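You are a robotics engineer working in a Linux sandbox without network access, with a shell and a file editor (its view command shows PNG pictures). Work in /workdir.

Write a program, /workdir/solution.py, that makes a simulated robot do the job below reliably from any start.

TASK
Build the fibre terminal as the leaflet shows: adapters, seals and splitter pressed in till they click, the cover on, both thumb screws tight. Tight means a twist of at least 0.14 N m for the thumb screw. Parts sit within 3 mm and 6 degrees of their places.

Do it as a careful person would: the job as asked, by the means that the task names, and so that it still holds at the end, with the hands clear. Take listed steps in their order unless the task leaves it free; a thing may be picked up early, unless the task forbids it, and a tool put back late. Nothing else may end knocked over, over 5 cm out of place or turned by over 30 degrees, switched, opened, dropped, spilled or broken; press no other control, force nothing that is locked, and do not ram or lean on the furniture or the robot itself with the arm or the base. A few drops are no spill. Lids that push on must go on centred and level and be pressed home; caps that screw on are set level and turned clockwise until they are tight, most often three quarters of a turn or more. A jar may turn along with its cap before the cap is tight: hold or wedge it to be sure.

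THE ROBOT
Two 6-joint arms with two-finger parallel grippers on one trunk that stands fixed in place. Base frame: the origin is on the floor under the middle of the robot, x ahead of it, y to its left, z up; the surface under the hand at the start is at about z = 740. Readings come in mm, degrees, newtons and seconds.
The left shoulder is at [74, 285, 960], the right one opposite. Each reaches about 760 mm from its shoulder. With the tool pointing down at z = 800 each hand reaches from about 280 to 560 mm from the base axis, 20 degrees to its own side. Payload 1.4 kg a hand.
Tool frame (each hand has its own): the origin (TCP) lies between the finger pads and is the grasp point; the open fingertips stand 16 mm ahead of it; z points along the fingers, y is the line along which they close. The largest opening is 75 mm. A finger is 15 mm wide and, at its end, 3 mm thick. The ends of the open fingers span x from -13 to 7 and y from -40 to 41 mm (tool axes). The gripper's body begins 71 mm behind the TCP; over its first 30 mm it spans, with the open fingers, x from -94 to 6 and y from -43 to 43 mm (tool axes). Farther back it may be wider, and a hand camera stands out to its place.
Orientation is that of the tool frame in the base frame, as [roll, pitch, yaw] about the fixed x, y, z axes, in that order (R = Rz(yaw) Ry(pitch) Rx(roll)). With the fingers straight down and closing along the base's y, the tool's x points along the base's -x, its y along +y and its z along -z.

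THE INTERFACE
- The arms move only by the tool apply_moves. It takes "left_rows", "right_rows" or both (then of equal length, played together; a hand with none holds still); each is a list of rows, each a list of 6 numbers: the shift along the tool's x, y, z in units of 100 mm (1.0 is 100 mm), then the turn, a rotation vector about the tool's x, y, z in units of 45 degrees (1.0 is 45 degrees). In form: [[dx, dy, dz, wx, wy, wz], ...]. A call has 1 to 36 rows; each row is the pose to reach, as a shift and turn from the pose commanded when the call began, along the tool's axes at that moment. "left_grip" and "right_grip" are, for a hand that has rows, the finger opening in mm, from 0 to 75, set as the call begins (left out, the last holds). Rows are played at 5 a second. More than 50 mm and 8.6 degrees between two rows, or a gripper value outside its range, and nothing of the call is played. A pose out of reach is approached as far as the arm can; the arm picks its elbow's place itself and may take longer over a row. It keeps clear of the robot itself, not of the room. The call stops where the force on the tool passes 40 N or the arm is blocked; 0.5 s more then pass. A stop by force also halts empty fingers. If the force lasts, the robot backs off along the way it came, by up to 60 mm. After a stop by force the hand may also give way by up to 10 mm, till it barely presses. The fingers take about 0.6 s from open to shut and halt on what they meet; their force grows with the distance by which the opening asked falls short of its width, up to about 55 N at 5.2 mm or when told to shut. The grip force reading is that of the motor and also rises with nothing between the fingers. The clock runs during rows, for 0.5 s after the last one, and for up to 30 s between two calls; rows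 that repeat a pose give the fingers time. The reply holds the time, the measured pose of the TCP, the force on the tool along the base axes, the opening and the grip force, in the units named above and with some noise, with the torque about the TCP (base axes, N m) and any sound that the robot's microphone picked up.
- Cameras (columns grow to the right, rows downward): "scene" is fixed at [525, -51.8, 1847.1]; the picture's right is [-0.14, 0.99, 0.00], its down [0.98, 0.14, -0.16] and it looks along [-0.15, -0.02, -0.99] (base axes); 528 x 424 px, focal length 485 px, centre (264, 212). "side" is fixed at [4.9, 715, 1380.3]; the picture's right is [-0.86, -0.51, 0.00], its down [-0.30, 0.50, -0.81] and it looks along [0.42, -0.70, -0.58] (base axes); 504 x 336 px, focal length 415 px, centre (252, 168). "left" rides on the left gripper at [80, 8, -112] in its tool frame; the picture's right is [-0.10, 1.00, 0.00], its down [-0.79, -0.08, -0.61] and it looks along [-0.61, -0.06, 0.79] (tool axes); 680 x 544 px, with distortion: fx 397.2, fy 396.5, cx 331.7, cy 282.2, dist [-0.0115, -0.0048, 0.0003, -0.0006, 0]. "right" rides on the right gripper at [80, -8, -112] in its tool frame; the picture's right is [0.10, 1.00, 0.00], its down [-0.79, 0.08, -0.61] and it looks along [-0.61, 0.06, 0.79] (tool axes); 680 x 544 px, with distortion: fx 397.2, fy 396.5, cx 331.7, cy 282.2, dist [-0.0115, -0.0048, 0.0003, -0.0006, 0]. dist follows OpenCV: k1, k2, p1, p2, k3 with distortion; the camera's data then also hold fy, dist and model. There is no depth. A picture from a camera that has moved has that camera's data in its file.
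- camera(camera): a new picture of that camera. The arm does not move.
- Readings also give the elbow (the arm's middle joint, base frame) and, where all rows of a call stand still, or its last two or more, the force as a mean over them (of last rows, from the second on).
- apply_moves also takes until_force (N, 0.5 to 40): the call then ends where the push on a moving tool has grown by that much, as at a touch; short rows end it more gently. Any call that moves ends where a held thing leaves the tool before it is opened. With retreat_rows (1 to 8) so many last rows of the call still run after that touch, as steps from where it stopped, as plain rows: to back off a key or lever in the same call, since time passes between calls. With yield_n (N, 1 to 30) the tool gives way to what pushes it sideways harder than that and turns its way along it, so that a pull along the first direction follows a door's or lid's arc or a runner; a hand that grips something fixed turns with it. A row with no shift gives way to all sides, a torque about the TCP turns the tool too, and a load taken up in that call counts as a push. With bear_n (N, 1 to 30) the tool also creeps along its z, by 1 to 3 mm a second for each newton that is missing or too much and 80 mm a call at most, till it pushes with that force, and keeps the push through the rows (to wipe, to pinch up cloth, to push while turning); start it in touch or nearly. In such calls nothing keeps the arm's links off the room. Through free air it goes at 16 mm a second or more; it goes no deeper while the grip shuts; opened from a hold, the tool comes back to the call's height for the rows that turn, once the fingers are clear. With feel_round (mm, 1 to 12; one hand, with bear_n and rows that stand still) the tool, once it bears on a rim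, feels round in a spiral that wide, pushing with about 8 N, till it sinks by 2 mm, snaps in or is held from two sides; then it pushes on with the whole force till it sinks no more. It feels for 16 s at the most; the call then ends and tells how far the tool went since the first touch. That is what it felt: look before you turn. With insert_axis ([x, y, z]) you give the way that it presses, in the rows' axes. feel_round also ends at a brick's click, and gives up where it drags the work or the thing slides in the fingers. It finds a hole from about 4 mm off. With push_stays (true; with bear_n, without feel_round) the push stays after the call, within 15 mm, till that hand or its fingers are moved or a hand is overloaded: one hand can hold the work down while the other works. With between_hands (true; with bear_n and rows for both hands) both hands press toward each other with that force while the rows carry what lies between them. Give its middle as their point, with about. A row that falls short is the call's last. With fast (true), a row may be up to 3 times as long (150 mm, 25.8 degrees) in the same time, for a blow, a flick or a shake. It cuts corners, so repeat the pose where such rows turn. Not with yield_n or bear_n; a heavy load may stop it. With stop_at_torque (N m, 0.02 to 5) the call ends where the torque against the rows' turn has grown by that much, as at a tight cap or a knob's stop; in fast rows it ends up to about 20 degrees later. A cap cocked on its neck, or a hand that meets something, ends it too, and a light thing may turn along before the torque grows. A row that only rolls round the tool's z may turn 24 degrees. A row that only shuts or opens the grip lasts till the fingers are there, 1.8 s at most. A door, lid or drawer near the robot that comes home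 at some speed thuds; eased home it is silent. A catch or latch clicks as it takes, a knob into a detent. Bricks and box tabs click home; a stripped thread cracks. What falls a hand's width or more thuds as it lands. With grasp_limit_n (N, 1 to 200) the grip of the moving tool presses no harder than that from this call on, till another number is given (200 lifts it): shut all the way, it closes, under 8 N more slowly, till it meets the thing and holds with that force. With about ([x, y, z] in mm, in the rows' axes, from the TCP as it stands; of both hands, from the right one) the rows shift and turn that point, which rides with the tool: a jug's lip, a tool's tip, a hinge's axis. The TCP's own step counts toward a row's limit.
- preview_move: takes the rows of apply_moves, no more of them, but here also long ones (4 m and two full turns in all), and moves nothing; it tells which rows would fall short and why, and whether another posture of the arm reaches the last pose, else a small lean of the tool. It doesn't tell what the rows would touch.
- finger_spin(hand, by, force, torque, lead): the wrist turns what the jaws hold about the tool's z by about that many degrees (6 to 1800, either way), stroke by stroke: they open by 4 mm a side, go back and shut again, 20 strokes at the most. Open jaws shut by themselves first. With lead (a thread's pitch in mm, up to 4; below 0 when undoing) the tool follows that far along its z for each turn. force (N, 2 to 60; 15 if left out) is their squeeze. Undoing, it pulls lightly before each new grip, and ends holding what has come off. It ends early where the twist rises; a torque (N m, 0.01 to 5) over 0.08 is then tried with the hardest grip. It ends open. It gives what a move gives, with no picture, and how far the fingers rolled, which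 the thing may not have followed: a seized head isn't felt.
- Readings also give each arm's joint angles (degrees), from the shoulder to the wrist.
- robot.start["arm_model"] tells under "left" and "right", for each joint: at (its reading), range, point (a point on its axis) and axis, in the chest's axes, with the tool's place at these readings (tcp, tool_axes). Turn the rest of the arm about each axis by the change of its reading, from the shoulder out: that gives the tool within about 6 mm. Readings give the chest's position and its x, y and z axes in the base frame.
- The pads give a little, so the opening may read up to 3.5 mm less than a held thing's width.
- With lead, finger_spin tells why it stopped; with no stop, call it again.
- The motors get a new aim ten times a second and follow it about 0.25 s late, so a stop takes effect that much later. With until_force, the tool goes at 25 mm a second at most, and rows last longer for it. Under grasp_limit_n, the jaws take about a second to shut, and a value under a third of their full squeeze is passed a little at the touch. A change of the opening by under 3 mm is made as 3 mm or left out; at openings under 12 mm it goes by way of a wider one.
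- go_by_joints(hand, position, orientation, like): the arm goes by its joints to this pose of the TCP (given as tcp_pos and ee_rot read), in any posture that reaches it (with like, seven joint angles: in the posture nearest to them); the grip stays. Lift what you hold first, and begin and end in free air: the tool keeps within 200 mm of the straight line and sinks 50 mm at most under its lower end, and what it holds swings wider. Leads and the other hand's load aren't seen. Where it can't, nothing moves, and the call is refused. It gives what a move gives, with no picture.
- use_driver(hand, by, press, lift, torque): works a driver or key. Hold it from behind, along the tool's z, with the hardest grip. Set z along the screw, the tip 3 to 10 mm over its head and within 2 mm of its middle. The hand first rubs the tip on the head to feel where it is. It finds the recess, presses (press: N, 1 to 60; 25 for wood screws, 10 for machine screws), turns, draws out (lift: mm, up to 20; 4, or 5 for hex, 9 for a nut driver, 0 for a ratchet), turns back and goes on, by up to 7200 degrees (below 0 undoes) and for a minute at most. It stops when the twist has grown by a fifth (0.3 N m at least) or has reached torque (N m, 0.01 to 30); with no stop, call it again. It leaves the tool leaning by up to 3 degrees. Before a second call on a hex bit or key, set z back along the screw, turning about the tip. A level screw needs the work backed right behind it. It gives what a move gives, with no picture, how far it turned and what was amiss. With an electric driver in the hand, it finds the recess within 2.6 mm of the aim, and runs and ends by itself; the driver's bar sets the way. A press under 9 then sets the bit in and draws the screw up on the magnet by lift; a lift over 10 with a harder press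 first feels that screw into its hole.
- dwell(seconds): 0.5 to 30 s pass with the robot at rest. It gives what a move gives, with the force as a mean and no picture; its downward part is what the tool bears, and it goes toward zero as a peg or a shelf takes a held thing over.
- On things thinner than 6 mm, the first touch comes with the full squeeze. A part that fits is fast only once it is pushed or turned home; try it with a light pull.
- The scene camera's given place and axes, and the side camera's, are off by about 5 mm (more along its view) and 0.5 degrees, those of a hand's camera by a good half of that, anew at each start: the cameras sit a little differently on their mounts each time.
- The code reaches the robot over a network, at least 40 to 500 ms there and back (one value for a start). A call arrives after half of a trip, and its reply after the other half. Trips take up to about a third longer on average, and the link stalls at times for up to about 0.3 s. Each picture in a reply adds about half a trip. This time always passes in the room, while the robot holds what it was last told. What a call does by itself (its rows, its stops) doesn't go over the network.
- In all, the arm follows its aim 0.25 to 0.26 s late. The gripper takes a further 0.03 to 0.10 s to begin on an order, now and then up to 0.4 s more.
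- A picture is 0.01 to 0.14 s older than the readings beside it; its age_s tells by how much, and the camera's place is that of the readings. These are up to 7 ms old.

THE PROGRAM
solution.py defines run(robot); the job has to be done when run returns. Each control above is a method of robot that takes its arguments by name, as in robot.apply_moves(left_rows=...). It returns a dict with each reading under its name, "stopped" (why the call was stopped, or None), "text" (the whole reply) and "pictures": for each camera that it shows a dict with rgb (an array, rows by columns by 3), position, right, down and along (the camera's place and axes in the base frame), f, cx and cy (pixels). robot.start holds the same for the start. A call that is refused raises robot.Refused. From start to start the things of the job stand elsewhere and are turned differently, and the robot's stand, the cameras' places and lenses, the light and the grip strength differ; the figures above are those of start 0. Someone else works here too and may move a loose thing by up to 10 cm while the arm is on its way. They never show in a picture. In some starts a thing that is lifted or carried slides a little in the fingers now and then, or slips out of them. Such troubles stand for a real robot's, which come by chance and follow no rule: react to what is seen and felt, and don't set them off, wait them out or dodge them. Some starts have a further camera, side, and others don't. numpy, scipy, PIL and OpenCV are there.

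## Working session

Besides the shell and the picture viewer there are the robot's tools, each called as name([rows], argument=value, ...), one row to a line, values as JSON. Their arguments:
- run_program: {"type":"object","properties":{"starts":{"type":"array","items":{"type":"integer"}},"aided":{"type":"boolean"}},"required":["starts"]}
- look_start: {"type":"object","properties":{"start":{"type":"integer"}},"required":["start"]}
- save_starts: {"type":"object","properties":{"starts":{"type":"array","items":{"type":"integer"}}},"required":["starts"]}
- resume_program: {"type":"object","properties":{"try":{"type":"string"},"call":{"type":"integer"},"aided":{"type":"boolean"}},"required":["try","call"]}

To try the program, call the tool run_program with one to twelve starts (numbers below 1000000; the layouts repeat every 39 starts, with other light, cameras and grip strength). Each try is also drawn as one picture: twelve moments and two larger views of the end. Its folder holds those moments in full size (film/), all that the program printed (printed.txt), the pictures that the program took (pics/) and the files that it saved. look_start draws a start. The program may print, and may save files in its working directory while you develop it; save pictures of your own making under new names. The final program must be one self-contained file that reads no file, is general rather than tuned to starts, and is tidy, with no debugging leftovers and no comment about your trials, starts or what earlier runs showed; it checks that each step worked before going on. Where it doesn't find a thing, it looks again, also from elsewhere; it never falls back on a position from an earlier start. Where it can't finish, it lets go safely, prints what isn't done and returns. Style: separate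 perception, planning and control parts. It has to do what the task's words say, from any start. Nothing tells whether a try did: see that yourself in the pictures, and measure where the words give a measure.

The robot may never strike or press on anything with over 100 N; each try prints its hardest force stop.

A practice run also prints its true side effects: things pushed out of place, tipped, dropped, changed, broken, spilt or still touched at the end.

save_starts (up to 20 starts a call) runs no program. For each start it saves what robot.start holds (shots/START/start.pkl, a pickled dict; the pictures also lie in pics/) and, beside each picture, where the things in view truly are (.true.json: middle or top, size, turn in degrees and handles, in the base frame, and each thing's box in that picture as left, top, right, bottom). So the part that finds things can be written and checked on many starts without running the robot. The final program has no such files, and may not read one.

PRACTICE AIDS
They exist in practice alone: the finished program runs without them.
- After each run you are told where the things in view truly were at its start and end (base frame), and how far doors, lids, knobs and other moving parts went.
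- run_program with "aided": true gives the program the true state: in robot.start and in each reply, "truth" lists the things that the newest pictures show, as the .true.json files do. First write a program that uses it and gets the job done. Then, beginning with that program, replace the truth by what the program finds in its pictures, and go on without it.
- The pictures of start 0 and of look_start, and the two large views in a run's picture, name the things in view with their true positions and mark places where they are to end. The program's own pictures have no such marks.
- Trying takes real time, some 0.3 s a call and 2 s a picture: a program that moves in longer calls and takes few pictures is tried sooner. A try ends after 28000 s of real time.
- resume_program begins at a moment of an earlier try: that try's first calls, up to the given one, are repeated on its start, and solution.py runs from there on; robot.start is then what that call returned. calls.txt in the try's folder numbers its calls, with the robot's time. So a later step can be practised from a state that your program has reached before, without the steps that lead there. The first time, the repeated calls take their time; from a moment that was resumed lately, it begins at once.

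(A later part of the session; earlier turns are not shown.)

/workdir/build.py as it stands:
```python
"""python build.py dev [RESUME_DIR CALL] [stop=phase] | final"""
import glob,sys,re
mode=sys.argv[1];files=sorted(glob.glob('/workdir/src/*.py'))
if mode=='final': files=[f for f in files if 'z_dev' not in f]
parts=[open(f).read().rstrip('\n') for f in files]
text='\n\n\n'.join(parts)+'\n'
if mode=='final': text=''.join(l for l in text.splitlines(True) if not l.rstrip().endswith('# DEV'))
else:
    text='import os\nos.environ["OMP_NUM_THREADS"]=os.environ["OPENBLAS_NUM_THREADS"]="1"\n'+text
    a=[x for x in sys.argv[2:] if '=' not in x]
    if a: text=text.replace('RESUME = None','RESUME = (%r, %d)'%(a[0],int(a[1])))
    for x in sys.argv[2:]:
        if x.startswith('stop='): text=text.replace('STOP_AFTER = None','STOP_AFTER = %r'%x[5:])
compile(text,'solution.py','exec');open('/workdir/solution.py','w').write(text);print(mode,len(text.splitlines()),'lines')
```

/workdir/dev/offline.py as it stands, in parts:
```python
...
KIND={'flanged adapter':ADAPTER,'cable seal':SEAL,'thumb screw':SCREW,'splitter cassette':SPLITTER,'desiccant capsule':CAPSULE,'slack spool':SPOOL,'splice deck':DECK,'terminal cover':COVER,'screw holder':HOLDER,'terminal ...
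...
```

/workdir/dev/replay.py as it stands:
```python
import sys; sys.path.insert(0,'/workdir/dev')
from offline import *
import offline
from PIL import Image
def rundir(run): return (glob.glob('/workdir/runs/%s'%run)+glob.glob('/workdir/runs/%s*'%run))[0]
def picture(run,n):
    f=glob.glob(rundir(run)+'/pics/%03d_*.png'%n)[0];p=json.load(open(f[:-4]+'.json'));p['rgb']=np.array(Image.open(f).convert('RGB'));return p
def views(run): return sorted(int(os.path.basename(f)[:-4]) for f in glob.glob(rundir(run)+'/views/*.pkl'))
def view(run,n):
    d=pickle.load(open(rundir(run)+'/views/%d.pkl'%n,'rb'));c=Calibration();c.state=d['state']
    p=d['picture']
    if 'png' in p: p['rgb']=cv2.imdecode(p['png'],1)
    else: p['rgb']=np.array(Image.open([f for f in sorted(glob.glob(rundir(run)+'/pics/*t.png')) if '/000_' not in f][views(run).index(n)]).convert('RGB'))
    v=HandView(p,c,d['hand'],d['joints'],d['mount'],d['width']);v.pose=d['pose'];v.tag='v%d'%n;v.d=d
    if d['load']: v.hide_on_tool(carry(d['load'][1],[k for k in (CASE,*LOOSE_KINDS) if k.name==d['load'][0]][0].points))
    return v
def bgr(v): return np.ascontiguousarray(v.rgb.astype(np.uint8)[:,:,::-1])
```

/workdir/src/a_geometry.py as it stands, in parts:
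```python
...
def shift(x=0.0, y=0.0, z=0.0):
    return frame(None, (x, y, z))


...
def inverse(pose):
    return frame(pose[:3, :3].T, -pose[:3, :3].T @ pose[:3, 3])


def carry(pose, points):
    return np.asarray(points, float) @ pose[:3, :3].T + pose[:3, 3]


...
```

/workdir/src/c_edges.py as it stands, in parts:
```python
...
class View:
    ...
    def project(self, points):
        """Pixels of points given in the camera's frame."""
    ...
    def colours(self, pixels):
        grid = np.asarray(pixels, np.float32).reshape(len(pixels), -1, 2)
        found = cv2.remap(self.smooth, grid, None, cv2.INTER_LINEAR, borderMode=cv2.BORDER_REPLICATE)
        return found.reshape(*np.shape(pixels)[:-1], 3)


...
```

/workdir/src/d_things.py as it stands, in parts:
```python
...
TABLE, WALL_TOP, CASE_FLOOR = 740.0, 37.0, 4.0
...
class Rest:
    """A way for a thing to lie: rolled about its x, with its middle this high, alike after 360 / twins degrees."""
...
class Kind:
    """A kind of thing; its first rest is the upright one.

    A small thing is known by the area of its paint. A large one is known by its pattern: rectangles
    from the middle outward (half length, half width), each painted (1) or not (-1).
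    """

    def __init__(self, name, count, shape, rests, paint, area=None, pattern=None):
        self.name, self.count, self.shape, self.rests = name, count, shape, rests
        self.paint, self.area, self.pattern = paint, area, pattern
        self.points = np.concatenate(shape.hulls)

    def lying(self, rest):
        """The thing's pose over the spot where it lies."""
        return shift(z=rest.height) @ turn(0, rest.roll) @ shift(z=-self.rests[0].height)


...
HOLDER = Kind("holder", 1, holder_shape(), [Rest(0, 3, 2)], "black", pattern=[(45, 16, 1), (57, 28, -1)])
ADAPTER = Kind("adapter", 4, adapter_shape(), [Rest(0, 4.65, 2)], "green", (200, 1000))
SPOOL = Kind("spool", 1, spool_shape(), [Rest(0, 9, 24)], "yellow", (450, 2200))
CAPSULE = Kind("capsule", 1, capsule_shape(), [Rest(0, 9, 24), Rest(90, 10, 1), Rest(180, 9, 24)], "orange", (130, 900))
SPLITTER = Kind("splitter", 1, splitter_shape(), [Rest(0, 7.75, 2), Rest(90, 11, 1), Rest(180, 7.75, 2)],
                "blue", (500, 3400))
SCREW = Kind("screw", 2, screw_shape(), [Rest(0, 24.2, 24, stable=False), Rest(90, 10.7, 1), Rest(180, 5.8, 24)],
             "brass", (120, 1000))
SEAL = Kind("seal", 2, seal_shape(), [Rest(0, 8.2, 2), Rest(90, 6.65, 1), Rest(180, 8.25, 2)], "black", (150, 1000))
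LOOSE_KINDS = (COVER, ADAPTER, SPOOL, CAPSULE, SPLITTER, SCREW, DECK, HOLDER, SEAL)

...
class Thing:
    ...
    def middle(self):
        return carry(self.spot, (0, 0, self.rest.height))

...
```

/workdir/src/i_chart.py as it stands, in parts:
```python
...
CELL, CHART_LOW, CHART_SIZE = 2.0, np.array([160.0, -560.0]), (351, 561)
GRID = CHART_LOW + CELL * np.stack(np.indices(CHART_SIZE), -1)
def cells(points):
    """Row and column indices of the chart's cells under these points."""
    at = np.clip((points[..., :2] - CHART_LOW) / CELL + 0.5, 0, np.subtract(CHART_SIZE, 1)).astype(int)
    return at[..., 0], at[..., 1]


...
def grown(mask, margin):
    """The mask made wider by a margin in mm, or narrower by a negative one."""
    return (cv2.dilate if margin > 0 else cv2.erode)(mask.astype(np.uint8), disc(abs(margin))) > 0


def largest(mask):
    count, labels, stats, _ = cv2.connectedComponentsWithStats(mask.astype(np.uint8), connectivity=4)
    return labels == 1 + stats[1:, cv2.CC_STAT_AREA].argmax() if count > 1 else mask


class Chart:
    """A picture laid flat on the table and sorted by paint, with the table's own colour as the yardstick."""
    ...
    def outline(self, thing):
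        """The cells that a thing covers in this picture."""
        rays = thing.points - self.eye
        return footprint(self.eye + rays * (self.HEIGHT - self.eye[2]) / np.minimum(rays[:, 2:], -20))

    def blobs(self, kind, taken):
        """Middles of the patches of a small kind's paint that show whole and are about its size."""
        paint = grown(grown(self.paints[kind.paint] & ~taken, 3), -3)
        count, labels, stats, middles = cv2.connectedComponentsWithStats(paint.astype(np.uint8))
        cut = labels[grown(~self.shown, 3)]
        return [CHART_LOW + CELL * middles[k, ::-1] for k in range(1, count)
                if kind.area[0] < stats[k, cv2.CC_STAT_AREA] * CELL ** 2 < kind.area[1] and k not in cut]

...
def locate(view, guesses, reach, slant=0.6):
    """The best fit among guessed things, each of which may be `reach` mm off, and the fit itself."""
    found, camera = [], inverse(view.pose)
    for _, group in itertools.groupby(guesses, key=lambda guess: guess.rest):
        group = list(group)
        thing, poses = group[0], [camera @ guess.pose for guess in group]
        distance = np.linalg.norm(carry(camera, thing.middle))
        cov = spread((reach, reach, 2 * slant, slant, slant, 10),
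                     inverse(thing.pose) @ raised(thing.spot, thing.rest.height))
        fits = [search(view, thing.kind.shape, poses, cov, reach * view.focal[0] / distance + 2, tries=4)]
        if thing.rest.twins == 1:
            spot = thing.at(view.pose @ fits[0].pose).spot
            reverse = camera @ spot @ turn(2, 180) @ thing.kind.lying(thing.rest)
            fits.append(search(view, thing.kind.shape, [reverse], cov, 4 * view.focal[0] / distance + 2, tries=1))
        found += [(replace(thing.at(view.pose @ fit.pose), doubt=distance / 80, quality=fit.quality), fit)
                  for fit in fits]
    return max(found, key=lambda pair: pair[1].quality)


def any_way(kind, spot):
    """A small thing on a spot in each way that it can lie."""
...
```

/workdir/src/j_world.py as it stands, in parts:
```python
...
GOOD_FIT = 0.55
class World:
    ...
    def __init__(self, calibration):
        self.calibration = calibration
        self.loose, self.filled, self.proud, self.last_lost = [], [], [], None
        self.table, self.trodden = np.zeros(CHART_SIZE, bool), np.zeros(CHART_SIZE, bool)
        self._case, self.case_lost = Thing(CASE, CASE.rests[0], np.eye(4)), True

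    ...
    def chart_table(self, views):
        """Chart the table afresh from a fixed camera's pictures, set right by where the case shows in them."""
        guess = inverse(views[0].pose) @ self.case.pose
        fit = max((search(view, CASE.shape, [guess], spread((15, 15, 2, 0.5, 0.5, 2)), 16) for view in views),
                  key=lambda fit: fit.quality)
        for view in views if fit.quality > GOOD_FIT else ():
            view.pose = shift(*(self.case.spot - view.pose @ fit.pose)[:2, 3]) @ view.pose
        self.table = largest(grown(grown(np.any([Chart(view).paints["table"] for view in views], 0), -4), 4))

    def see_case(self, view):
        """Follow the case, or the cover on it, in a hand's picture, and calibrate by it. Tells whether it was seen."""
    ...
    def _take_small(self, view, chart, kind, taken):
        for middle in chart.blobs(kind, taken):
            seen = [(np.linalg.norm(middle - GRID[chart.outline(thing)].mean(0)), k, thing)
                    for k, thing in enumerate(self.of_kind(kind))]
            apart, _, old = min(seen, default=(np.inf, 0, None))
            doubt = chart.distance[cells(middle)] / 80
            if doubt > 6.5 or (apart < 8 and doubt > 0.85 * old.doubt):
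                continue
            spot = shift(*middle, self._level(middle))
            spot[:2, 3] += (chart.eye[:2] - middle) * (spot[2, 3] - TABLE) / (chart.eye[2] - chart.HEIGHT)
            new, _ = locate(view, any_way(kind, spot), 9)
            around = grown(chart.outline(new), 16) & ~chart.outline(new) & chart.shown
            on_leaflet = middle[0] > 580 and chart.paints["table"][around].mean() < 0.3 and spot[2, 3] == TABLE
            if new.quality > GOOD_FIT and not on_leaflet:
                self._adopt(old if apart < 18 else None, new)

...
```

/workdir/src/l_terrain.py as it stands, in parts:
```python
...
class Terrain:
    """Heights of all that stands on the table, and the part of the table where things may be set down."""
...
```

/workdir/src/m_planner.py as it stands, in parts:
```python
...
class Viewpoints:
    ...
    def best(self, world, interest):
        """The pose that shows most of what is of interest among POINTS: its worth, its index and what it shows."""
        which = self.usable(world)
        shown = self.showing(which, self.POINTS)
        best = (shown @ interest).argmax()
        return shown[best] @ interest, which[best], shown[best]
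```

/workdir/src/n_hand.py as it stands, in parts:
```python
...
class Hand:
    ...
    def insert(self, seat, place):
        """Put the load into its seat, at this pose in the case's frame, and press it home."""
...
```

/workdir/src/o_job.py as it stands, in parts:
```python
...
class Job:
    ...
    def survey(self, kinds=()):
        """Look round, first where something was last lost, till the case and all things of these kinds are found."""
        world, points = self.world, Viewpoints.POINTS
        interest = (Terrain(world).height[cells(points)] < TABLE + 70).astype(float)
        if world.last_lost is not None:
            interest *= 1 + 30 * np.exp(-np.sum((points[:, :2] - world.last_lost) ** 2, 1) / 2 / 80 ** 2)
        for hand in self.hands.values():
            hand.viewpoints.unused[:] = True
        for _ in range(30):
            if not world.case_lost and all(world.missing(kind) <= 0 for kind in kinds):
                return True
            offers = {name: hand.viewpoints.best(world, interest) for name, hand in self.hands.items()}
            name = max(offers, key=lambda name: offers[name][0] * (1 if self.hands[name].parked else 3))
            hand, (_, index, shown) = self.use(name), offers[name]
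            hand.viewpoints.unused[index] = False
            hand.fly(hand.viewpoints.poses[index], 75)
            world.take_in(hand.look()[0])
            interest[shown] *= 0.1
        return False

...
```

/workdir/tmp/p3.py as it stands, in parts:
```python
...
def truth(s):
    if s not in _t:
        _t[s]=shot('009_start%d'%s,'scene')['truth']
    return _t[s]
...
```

View /workdir/tmp/a.png

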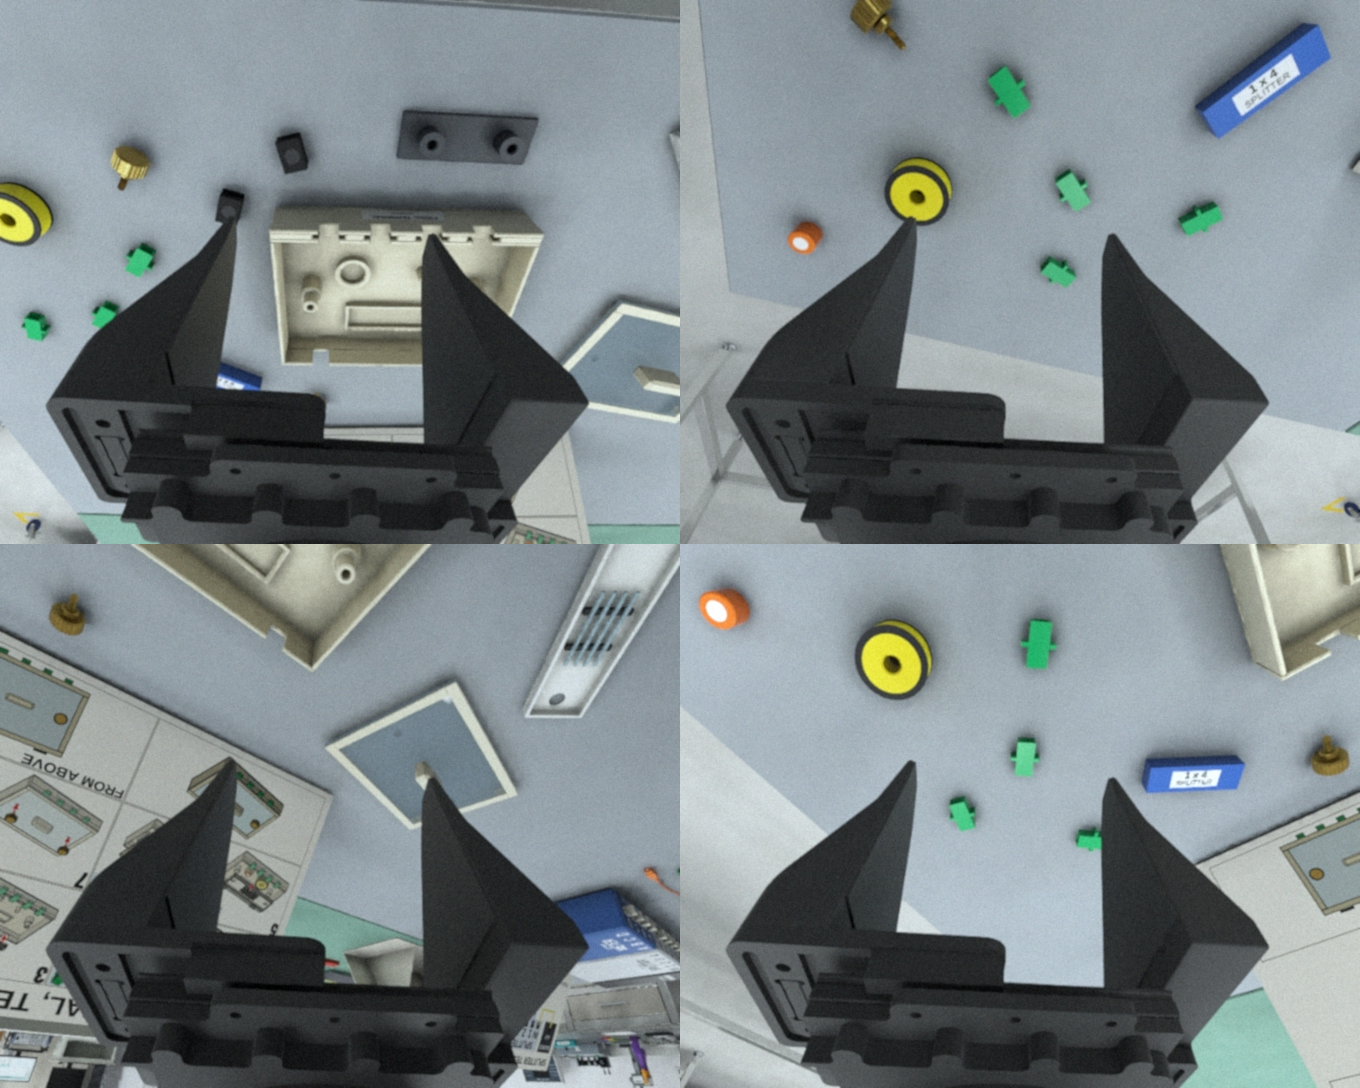

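```bash
cd /workdir; python - <<'E'
def sub(f,a,b,n=1):
    s=open(f).read(); assert a in s,(f,a); open(f,'w').write(s.replace(a,b,n))
sub('src/i_chart.py','''    return max(found, key=lambda pair: pair[1].quality)


def any_way''','''    return max(found, key=lambda pair: (pair[1].quality - 0.5) * pair[1].count if pair[1].quality > 0.5 else pair[1].quality - 1)


def any_way''')
E
cat > tmp/p1.py <<'E'
import sys; sys.path.insert(0,'/workdir/dev')
from replay import *
for run in sys.argv[1:]:
    s=int(run.split('start')[1]);T=[t for t in truth(s%39) if t['name'] in KIND]
    for n in views(run)[2:]:
        v=view(run,n);ch=Chart(v);G=np.log(v.colours(v.project(carry(inverse(v.pose),np.dstack([GRID,np.full(CHART_SIZE,748.)]))))[...,1]+4);lv=np.median(G[ch.paints['table']]) if ch.paints['table'].any() else 0
        for kind in LOOSE_KINDS:
            if kind.pattern: continue
            for m in ch.blobs(kind,np.zeros(CHART_SIZE,bool)):
                if ch.distance[cells(m)]>520: continue
                new,f=locate(v,any_way(kind,shift(*m,TABLE)),9)
                o=ch.outline(new);tr=[(np.linalg.norm(np.array(t['centre'][:2])-new.middle[:2]),t['tilt']) for t in T if KIND[t['name']] is kind];d,tilt=min(tr)
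                ok=d<18
                ring=grown(o,6)&~grown(o,2)&ch.shown
                print('TRUE' if ok else 'FAKE',kind.name,new.rest.roll,'q %.2f n %d cover %.2f ring %.2f light %.2f dist %.0f err %.0f'%(f.quality,f.count,ch.paints[kind.paint][o].mean(),ch.paints[kind.paint][ring].mean(),np.median(G[o])-lv,ch.distance[cells(m)],d),run,n,new.middle.round())
E
(python tmp/p1.py 030_start0 > tmp/o0.txt & python tmp/p1.py 030_start1 030_start12 > tmp/o1.txt; wait); cat tmp/o0.txt tmp/o1.txt > tmp/o.txt; python - <<'E'
import collections,numpy as np
R=collections.defaultdict(list)
for l in open('/workdir/tmp/o.txt'):
    p=l.split();R[tuple(p[:3])].append([float(p[i]) for i in (4,8,10,12,14,16)])
np.set_printoptions(precision=2,suppress=True,linewidth=200)
for k in sorted(R):
    a=np.array(R[k]);print(k,len(a),'min',a.min(0),'med',np.median(a,0),'max',a.max(0))
E
grep FAKE tmp/o.txt | awk '$5>0.55' | head -40
```

```text
('FAKE', 'adapter', '0') 2 min [  0.24   0.13   0.01  -0.65 458.   341.  ] med [  0.24   0.14   0.03  -0.65 461.5  348.5 ] max [  0.25   0.14   0.05  -0.64 465.   356.  ]
('FAKE', 'screw', '180') 1 min [  0.29   0.16   0.    -0.12 464.   405.  ] med [  0.29   0.16   0.    -0.12 464.   405.  ] max [  0.29   0.16   0.    -0.12 464.   405.  ]
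('FAKE', 'screw', '90') 7 min [  0.32   0.09   0.    -0.63 321.    19.  ] med [  0.35   0.15   0.    -0.19 476.   420.  ] max [  0.93   0.73   0.04  -0.06 515.   539.  ]
('FAKE', 'seal', '0') 20 min [  0.45   0.08   0.01  -0.62 248.    93.  ] med [  0.59   0.17   0.08  -0.52 366.   202.  ] max [  0.68   0.31   0.18   0.22 473.   457.  ]
('FAKE', 'seal', '180') 25 min [  0.45   0.1    0.    -0.75 209.   127.  ] med [  0.62   0.18   0.06  -0.52 388.   252.  ] max [  0.9    0.5    0.19   0.06 464.   471.  ]
('FAKE', 'seal', '90') 21 min [  0.44   0.07   0.    -0.68 229.   121.  ] med [  0.63   0.13   0.05  -0.4  405.   250.  ] max [  0.77   0.31   0.19   0.19 519.   467.  ]
('FAKE', 'splitter', '0') 1 min [  0.73   0.64   0.    -0.39 431.    29.  ] med [  0.73   0.64   0.    -0.39 431.    29.  ] max [  0.73   0.64   0.    -0.39 431.    29.  ]
('TRUE', 'adapter', '0') 58 min [  0.65   0.73   0.    -0.19 273.     1.  ] med [  0.83   0.78   0.    -0.02 361.     4.  ] max [  0.97   0.84   0.     0.08 518.    11.  ]
('TRUE', 'capsule', '0') 13 min [  0.91   0.62   0.    -0.52 294.     2.  ] med [  0.96   0.72   0.    -0.32 355.     5.  ] max [  0.99   0.75   0.    -0.16 453.     9.  ]
('TRUE', 'screw', '90') 37 min [  0.77   0.48   0.    -0.73 256.     4.  ] med [  0.92   0.64   0.    -0.57 365.    10.  ] max [  0.96   0.77   0.    -0.21 504.    18.  ]
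('TRUE', 'seal', '90') 38 min [  0.91   0.6    0.    -1.41 263.     1.  ] med [  0.98   0.82   0.    -1.21 349.5    4.5 ] max [  0.99   0.88   0.    -0.9  512.    10.  ]
('TRUE', 'splitter', '0') 17 min [  0.82   0.53   0.    -0.45 275.     1.  ] med [  0.94   0.63   0.    -0.35 369.     4.  ] max [  0.99   0.66   0.    -0.24 418.     9.  ]
('TRUE', 'spool', '0') 6 min [  0.82   0.49   0.    -0.26 287.     3.  ] med [  0.94   0.54   0.    -0.21 407.5    3.5 ] max [  0.96   0.58   0.    -0.06 485.     9.  ]
FAKE screw 90 q 0.93 n 110 cover 0.55 ring 0.00 light -0.55 dist 321 err 19 030_start0 13 [318.  60. 752.]
FAKE seal 90 q 0.72 n 125 cover 0.13 ring 0.17 light -0.14 dist 388 err 450 030_start0 15 [280. 282. 746.]
FAKE seal 180 q 0.90 n 105 cover 0.17 ring 0.19 light -0.15 dist 405 err 449 030_start0 15 [276. 280. 748.]
FAKE seal 0 q 0.61 n 104 cover 0.21 ring 0.02 light -0.53 dist 401 err 137 030_start0 17 [ 576. -101.  748.]
FAKE screw 90 q 0.92 n 113 cover 0.73 ring 0.00 light -0.63 dist 420 err 21 030_start0 21 [314.  63. 751.]
FAKE seal 90 q 0.56 n 107 cover 0.07 ring 0.03 light -0.09 dist 421 err 265 030_start0 23 [640.  40. 747.]
FAKE seal 0 q 0.60 n 108 cover 0.21 ring 0.01 light -0.60 dist 453 err 223 030_start0 27 [590.  31. 749.]
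FAKE seal 180 q 0.58 n 117 cover 0.34 ring 0.16 light -0.69 dist 337 err 149 030_start0 29 [376.  -4. 748.]
FAKE seal 0 q 0.59 n 109 cover 0.08 ring 0.08 light -0.32 dist 473 err 218 030_start0 29 [569.  41. 748.]
FAKE seal 90 q 0.63 n 110 cover 0.11 ring 0.05 light -0.14 dist 519 err 250 030_start0 29 [641.  16. 747.]
FAKE seal 90 q 0.69 n 117 cover 0.10 ring 0.04 light -0.09 dist 514 err 225 030_start0 29 [664. -94. 747.]
FAKE seal 90 q 0.65 n 124 cover 0.16 ring 0.04 light -0.40 dist 408 err 121 030_start0 31 [555. -93. 746.]
FAKE seal 90 q 0.56 n 112 cover 0.11 ring 0.08 light -0.16 dist 416 err 437 030_start0 37 [278. 268. 747.]
FAKE seal 90 q 0.63 n 106 cover 0.19 ring 0.12 light -0.17 dist 437 err 448 030_start0 37 [280. 281. 748.]
FAKE seal 90 q 0.63 n 120 cover 0.13 ring 0.03 light -0.14 dist 326 err 467 030_start0 49 [283. 302. 747.]
FAKE seal 90 q 0.63 n 107 cover 0.12 ring 0.19 light -0.39 dist 458 err 324 030_start0 51 [673.  91. 746.]
FAKE seal 0 q 0.62 n 107 cover 0.12 ring 0.04 light -0.29 dist 413 err 116 030_start0 55 [ 555. -107.  748.]
FAKE seal 90 q 0.59 n 137 cover 0.23 ring 0.08 light -0.57 dist 415 err 146 030_start1 9 [ 526. -160.  746.]
FAKE seal 0 q 0.57 n 112 cover 0.23 ring 0.02 light -0.54 dist 463 err 151 030_start1 11 [ 536. -178.  748.]
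FAKE seal 0 q 0.62 n 107 cover 0.31 ring 0.08 light -0.31 dist 309 err 93 030_start1 13 [383. -71. 748.]
FAKE seal 180 q 0.70 n 123 cover 0.15 ring 0.03 light -0.38 dist 364 err 129 030_start1 15 [ 513. -176.  748.]
FAKE seal 180 q 0.62 n 108 cover 0.17 ring 0.02 light -0.52 dist 341 err 248 030_start1 17 [526.  12. 749.]
FAKE seal 180 q 0.74 n 104 cover 0.38 ring 0.11 light -0.70 dist 347 err 158 030_start1 17 [ 540. -162.  748.]
FAKE splitter 0 q 0.73 n 204 cover 0.64 ring 0.00 light -0.39 dist 431 err 29 030_start1 21 [ 607. -212.  749.]
FAKE seal 180 q 0.58 n 106 cover 0.18 ring 0.00 light -0.51 dist 428 err 253 030_start1 21 [520.  27. 748.]
FAKE seal 90 q 0.66 n 149 cover 0.23 ring 0.01 light -0.59 dist 385 err 171 030_start1 21 [ 547. -141.  747.]
FAKE seal 180 q 0.63 n 111 cover 0.50 ring 0.04 light -0.75 dist 282 err 252 030_start1 23 [521.  24. 748.]
FAKE seal 0 q 0.65 n 125 cover 0.25 ring 0.17 light -0.58 dist 252 err 156 030_start1 23 [ 535. -153.  748.]
FAKE seal 180 q 0.64 n 110 cover 0.34 ring 0.01 light -0.63 dist 388 err 157 030_start1 35 [ 537. -156.  748.]
FAKE seal 90 q 0.63 n 109 cover 0.08 ring 0.04 light -0.61 dist 494 err 430 030_start1 39 [701.  90. 746.]
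FAKE seal 0 q 0.59 n 116 cover 0.27 ring 0.01 light -0.57 dist 248 err 178 030_start12 9 [482. -58. 748.]
FAKE seal 180 q 0.76 n 104 cover 0.41 ring 0.03 light -0.69 dist 386 err 180 030_start12 13 [491. -62. 748.]
FAKE seal 90 q 0.63 n 149 cover 0.21 ring 0.03 light -0.56 dist 334 err 334 030_start12 13 [494. 113. 746.]
FAKE seal 180 q 0.56 n 110 cover 0.45 ring 0.14 light -0.71 dist 287 err 175 030_start12 15 [484. -64. 748.]
FAKE seal 180 q 0.59 n 124 cover 0.33 ring 0.04 light -0.63 dist 209 err 334 030_start12 15 [497. 112. 747.]
FAKE seal 180 q 0.66 n 104 cover 0.18 ring 0.09 light -0.58 dist 371 err 256 030_start12 17 [349.  58. 749.]
FAKE seal 90 q 0.56 n 135 cover 0.19 ring 0.00 light -0.53 dist 479 err 178 030_start12 17 [484. -60. 746.]
FAKE seal 180 q 0.75 n 110 cover 0.32 ring 0.01 light -0.63 dist 413 err 185 030_start12 21 [495. -59. 748.]
FAKE seal 180 q 0.62 n 111 cover 0.10 ring 0.06 light -0.22 dist 407 err 341 030_start12 21 [497. 119. 748.]
FAKE seal 0 q 0.66 n 106 cover 0.14 ring 0.07 light -0.56 dist 396 err 188 030_start12 23 [494. -55. 749.]
```

```bash
cd /workdir; python - <<'E'
def sub(f,a,b,n=1):
    s=open(f).read(); assert a in s,(f,a); open(f,'w').write(s.replace(a,b,n))
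f='src/d_things.py'
sub(f,'''    A small thing is known by the area of its paint. A large one is known by its pattern: rectangles
    from the middle outward (half length, half width), each painted (1) or not (-1).
    """

    def __init__(self, name, count, shape, rests, paint, area=None, pattern=None):
        self.name, self.count, self.shape, self.rests = name, count, shape, rests
        self.paint, self.area, self.pattern = paint, area, pattern
''','''    A small thing is known by the area of its paint, and by the share of its outline that this fills. A large one is
    known by its pattern: rectangles from the middle outward (half length, half width), each painted (1) or not (-1).
    """

    def __init__(self, name, count, shape, rests, paint, area=None, fill=None, pattern=None):
        self.name, self.count, self.shape, self.rests = name, count, shape, rests
        self.paint, self.area, self.fill, self.pattern = paint, area, fill, pattern
''')
sub(f,'"green", (200, 1000))','"green", (200, 1000), 0.75)')
sub(f,'"yellow", (450, 2200))','"yellow", (450, 2200), 0.5)')
sub(f,'''Rest(180, 9, 24)], "orange", (130, 900))''','''Rest(180, 9, 24)],
               "orange", (130, 900), 0.65)''')
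sub(f,'"blue", (500, 3400))','"blue", (500, 3400), 0.6)')
sub(f,'"brass", (120, 1000))','"brass", (120, 1000), 0.6)')
sub(f,'''Rest(180, 8.25, 2)], "black", (150, 1000))''','''Rest(180, 8.25, 2)],
            "black", (150, 1000), 0.85)''')
f='src/j_world.py'
sub(f,'''            around = grown(chart.outline(new), 16) & ~chart.outline(new) & chart.shown
''','''            outline = chart.outline(new)
            around = grown(outline, 16) & ~outline & chart.shown
            painted = min(chart.paints[kind.paint][outline].mean() / kind.fill, 1)
''')
sub(f,'if new.quality > GOOD_FIT and not on_leaflet:','if new.quality > GOOD_FIT and new.quality * painted > 0.5 and not on_leaflet:')
sub(f,'''        self.table = largest(grown(grown(np.any([Chart(view).paints["table"] for view in views], 0), -4), 4))
''','''        self.table = largest(grown(grown(np.any([Chart(view).paints["table"] for view in views], 0), -4), 4))
        self.specks = grown(grown(self.table, 30), -30) & ~self.table
''')
sub(f,'''        self.table, self.trodden = np.zeros(CHART_SIZE, bool), np.zeros(CHART_SIZE, bool)
''','''        self.table, self.specks, self.trodden = np.zeros((3, *CHART_SIZE), bool)
''')
f='src/o_job.py'
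sub(f,'''            offers = {name: hand.viewpoints.best(world, interest) for name, hand in self.hands.items()}
''','''            unknown = grown(world.specks & ~grown(Terrain(world).taken, 30), 14)[cells(points)]
            offers = {name: hand.viewpoints.best(world, interest * (1 + 30 * unknown)) for name, hand in self.hands.items()}
''')
E
python build.py dev
```

```text
dev 2569 lines
```

run_program(starts=[0,1,12,18], aided=true)

```text
start 0: the program ran to its end; ended at 1653 s after 863 calls; force stops 0; side effects: none; picture: runs/031_start0/film.png
truly, at the start (base frame, mm): terminal case middle [476.0, -23.0, 758.0], turned 175.0 degrees; slack spool middle [583.0, -327.0, 749.0], turned 158.0 degrees; desiccant capsule middle [274.0, -118.0, 749.0], turned -65.0 degrees; splice deck middle [279.0, 275.0, 746.0], turned 86.0 degrees; terminal cover middle [506.0, 254.0, 757.0], turned -104.0 degrees; flanged adapter middle [299.0, -274.0, 745.0], turned 168.0 degrees; flanged adapter middle [522.0, -203.0, 745.0], turned -5.0 degrees; flanged adapter middle [566.0, -261.0, 745.0], turned -109.0 degrees; flanged adapter middle [353.0, -139.0, 745.0], turned -11.0 degrees; cable seal middle [381.0, -417.0, 746.0], turned -51.0 degrees; cable seal middle [443.0, -137.0, 746.0], turned 3.0 degrees; splitter cassette middle [445.0, -207.0, 748.0], turned -162.0 degrees; thumb screw middle [342.0, -215.0, 750.0], turned 26.0 degrees; thumb screw middle [314.0, 42.0, 750.0], turned 162.0 degrees; screw holder middle [280.0, -40.0, 749.0], turned -90.0 degrees
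truly, at the end (base frame, mm): terminal case middle [379.0, 11.0, 758.0], turned -90.0 degrees; slack spool middle [365.0, 35.0, 753.0], turned -47.0 degrees; desiccant capsule middle [365.0, -23.0, 753.0], turned 179.0 degrees; splice deck middle [378.0, 10.0, 769.0], turned 90.0 degrees; terminal cover middle [379.0, 11.0, 787.0], turned 90.0 degrees; flanged adapter middle [314.0, 28.0, 772.0], turned -90.0 degrees; flanged adapter middle [314.0, -8.0, 772.0], turned 90.0 degrees; flanged adapter middle [314.0, -44.0, 772.0], turned 90.0 degrees; flanged adapter middle [314.0, 64.0, 772.0], turned 91.0 degrees; cable seal middle [447.0, 71.0, 768.0], turned -89.0 degrees; cable seal middle [448.0, -49.0, 768.0], turned -90.0 degrees; splitter cassette middle [415.0, 11.0, 752.0], turned -90.0 degrees; thumb screw middle [378.0, 79.0, 788.0], turned 121.0 degrees; thumb screw middle [382.0, -64.0, 789.0], turned -133.0 degrees; screw holder middle [280.0, -40.0, 749.0], turned -90.0 degrees; leaflet middle [747.0, -7.0, 873.0], turned -86.0 degrees
solution.py:1369: RuntimeWarning: invalid value encountered in sqrt
  mask, doubt = self.mask_of_fitted(view), np.sqrt(np.trace(cov[:3, :3]))
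CRASH ore, pose in slide(view, shape, guess, reach, mask, keep)]
                                                                           ~~~~~^^^^^^^^^^^^^^^^^^^^^^^^^^^^^^^^^^^^^^^
  File "solution.py", line 437, in slide
    reach = int(np.ceil(reach))
ValueError: cannot convert float NaN to integer

start 1: the program ran to its end; ended at 1074 s after 499 calls; force stops 0; side effects: none; picture: runs/031_start1/film.png
truly, at the start (base frame, mm): terminal case middle [454.0, -74.0, 758.0], turned -88.0 degrees; slack spool middle [399.0, -366.0, 749.0], turned 135.0 degrees; desiccant capsule middle [323.0, -431.0, 749.0], turned -50.0 degrees; splice deck middle [362.0, 172.0, 746.0], turned 43.0 degrees; terminal cover middle [549.0, 207.0, 757.0], turned -102.0 degrees; flanged adapter middle [440.0, -283.0, 745.0], turned 54.0 degrees; flanged adapter middle [504.0, -331.0, 745.0], turned -126.0 degrees; flanged adapter middle [606.0, -321.0, 745.0], turned -39.0 degrees; flanged adapter middle [522.0, -402.0, 745.0], turned 74.0 degrees; cable seal middle [387.0, -203.0, 746.0], turned -16.0 degrees; cable seal middle [344.0, -156.0, 746.0], turned 16.0 degrees; splitter cassette middle [583.0, -228.0, 748.0], turned 61.0 degrees; thumb screw middle [362.0, -271.0, 750.0], turned -122.0 degrees; thumb screw middle [618.0, -134.0, 750.0], turned 90.0 degrees; screw holder middle [330.0, -40.0, 749.0], turned -90.0 degrees
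truly, at the end (base frame, mm): terminal case middle [443.0, -40.0, 758.0], turned -90.0 degrees; slack spool middle [399.0, -366.0, 749.0], turned 135.0 degrees; desiccant capsule middle [323.0, -431.0, 749.0], turned -50.0 degrees; splice deck middle [362.0, 172.0, 746.0], turned 43.0 degrees; terminal cover middle [549.0, 207.0, 757.0], turned -102.0 degrees; flanged adapter middle [378.0, 14.0, 772.0], turned 90.0 degrees; flanged adapter middle [378.0, -22.0, 772.0], turned -90.0 degrees; flanged adapter middle [378.0, -94.0, 772.0], turned 90.0 degrees; flanged adapter middle [378.0, -58.0, 772.0], turned 90.0 degrees; cable seal middle [324.0, -122.0, 748.0], turned -166.0 degrees; cable seal middle [512.0, -100.0, 768.0], turned -90.0 degrees; splitter cassette middle [583.0, -228.0, 748.0], turned 61.0 degrees; thumb screw middle [362.0, -271.0, 750.0], turned -122.0 degrees; thumb screw middle [618.0, -134.0, 750.0], turned 90.0 degrees
Giving up: a step did not come to an end.
Not done: fit a seal, fit a capsule, fit a spool, fit a splitter, fit a deck, fit a cover, fit a screw, fit a screw, tighten a screw, tighten a screw

start 12: the program ran to its end; ended at 792 s after 469 calls; force stops 0; side effects: none; picture: runs/031_start12/film.png
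truly, at the start (base frame, mm): terminal case middle [425.0, 37.0, 758.0], turned -95.0 degrees; slack spool middle [566.0, -94.0, 749.0], turned 178.0 degrees; desiccant capsule middle [453.0, -148.0, 749.0], turned -147.0 degrees; splice deck middle [301.0, 242.0, 746.0], turned -90.0 degrees; terminal cover middle [476.0, 303.0, 757.0], turned 0.0 degrees; flanged adapter middle [492.0, -355.0, 745.0], turned 98.0 degrees; flanged adapter middle [252.0, -175.0, 745.0], turned -89.0 degrees; flanged adapter middle [300.0, -251.0, 745.0], turned 66.0 degrees; flanged adapter middle [355.0, -128.0, 745.0], turned -98.0 degrees; cable seal middle [340.0, -341.0, 746.0], turned -86.0 degrees; cable seal middle [371.0, -197.0, 746.0], turned -87.0 degrees; splitter cassette middle [423.0, -367.0, 748.0], turned 165.0 degrees; thumb screw middle [279.0, 102.0, 750.0], turned -55.0 degrees; thumb screw middle [240.0, 222.0, 750.0], turned -20.0 degrees; screw holder middle [280.0, 10.0, 749.0], turned -90.0 degrees
truly, at the end (base frame, mm): terminal case middle [424.0, 39.0, 758.0], turned -96.0 degrees; slack spool middle [566.0, -94.0, 749.0], turned 178.0 degrees; desiccant capsule middle [453.0, -148.0, 749.0], turned -147.0 degrees; splice deck middle [301.0, 242.0, 746.0], turned -90.0 degrees; terminal cover middle [476.0, 303.0, 757.0], turned 0.0 degrees; flanged adapter middle [354.0, -8.0, 772.0], turned 84.0 degrees; flanged adapter middle [365.0, 99.0, 772.0], turned -96.0 degrees; flanged adapter middle [362.0, 63.0, 772.0], turned 84.0 degrees; flanged adapter middle [358.0, 28.0, 772.0], turned -96.0 degrees; cable seal middle [350.0, -285.0, 748.0], turned 0.0 degrees; cable seal middle [499.0, 91.0, 768.0], turned 84.0 degrees; splitter cassette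 middle [423.0, -367.0, 748.0], turned 165.0 degrees; thumb screw middle [279.0, 102.0, 750.0], turned -55.0 degrees; thumb screw middle [240.0, 222.0, 750.0], turned -20.0 degrees; red test plug middle [265.0, 732.0, 745.0], turned -180.0 degrees
Giving up: a step did not come to an end.
Not done: fit a seal, fit a capsule, fit a spool, fit a splitter, fit a deck, fit a cover, fit a screw, fit a screw, tighten a screw, tighten a screw

start 18: the program ran to its end; ended at 1114 s after 662 calls; force stops 0; side effects: none; picture: runs/031_start18/film.png
truly, at the start (base frame, mm): terminal case middle [429.0, -33.0, 758.0], turned -91.0 degrees; slack spool middle [393.0, -191.0, 749.0], turned -84.0 degrees; desiccant capsule middle [333.0, -343.0, 749.0], turned 85.0 degrees; splice deck middle [289.0, 241.0, 746.0], turned -87.0 degrees; terminal cover middle [443.0, 231.0, 757.0], turned -85.0 degrees; flanged adapter middle [457.0, -438.0, 745.0], turned -145.0 degrees; flanged adapter middle [495.0, -295.0, 745.0], turned 130.0 degrees; flanged adapter middle [321.0, -441.0, 745.0], turned -115.0 degrees; flanged adapter middle [247.0, -291.0, 745.0], turned 109.0 degrees; cable seal middle [547.0, -62.0, 746.0], turned -118.0 degrees; cable seal middle [252.0, -232.0, 746.0], turned 143.0 degrees; splitter cassette middle [497.0, -207.0, 748.0], turned 61.0 degrees; thumb screw middle [319.0, -164.0, 754.0], turned 164.0 degrees; thumb screw middle [255.0, 48.0, 750.0], turned 141.0 degrees; screw holder middle [309.0, -145.0, 749.0], turned -110.0 degrees; leaflet middle [735.0, -63.0, 873.0], turned -79.0 degrees
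truly, at the end (base frame, mm): terminal case middle [429.0, -33.0, 758.0], turned -90.0 degrees; slack spool middle [393.0, -191.0, 749.0], turned -84.0 degrees; desiccant capsule middle [333.0, -343.0, 749.0], turned 85.0 degrees; splice deck middle [289.0, 241.0, 746.0], turned -87.0 degrees; terminal cover middle [443.0, 231.0, 757.0], turned -85.0 degrees; flanged adapter middle [364.0, -51.0, 772.0], turned -90.0 degrees; flanged adapter middle [364.0, -15.0, 772.0], turned -91.0 degrees; flanged adapter middle [364.0, 21.0, 772.0], turned -91.0 degrees; flanged adapter middle [363.0, -87.0, 772.0], turned -91.0 degrees; cable seal middle [497.0, -94.0, 768.0], turned -90.0 degrees; cable seal middle [453.0, 101.0, 748.0], turned -180.0 degrees; splitter cassette middle [497.0, -207.0, 748.0], turned 61.0 degrees; thumb screw middle [319.0, -164.0, 754.0], turned 164.0 degrees; thumb screw middle [255.0, 48.0, 750.0], turned 141.0 degrees; red test plug middle [265.0, 682.0, 745.0], turned -180.0 degrees; blue test plug middle [337.0, 682.0, 745.0], turned -180.0 degrees
Giving up: a step did not come to an end.
Not done: fit a seal, fit a capsule, fit a spool, fit a splitter, fit a deck, fit a cover, fit a screw, fit a screw, tighten a screw, tighten a screw
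```

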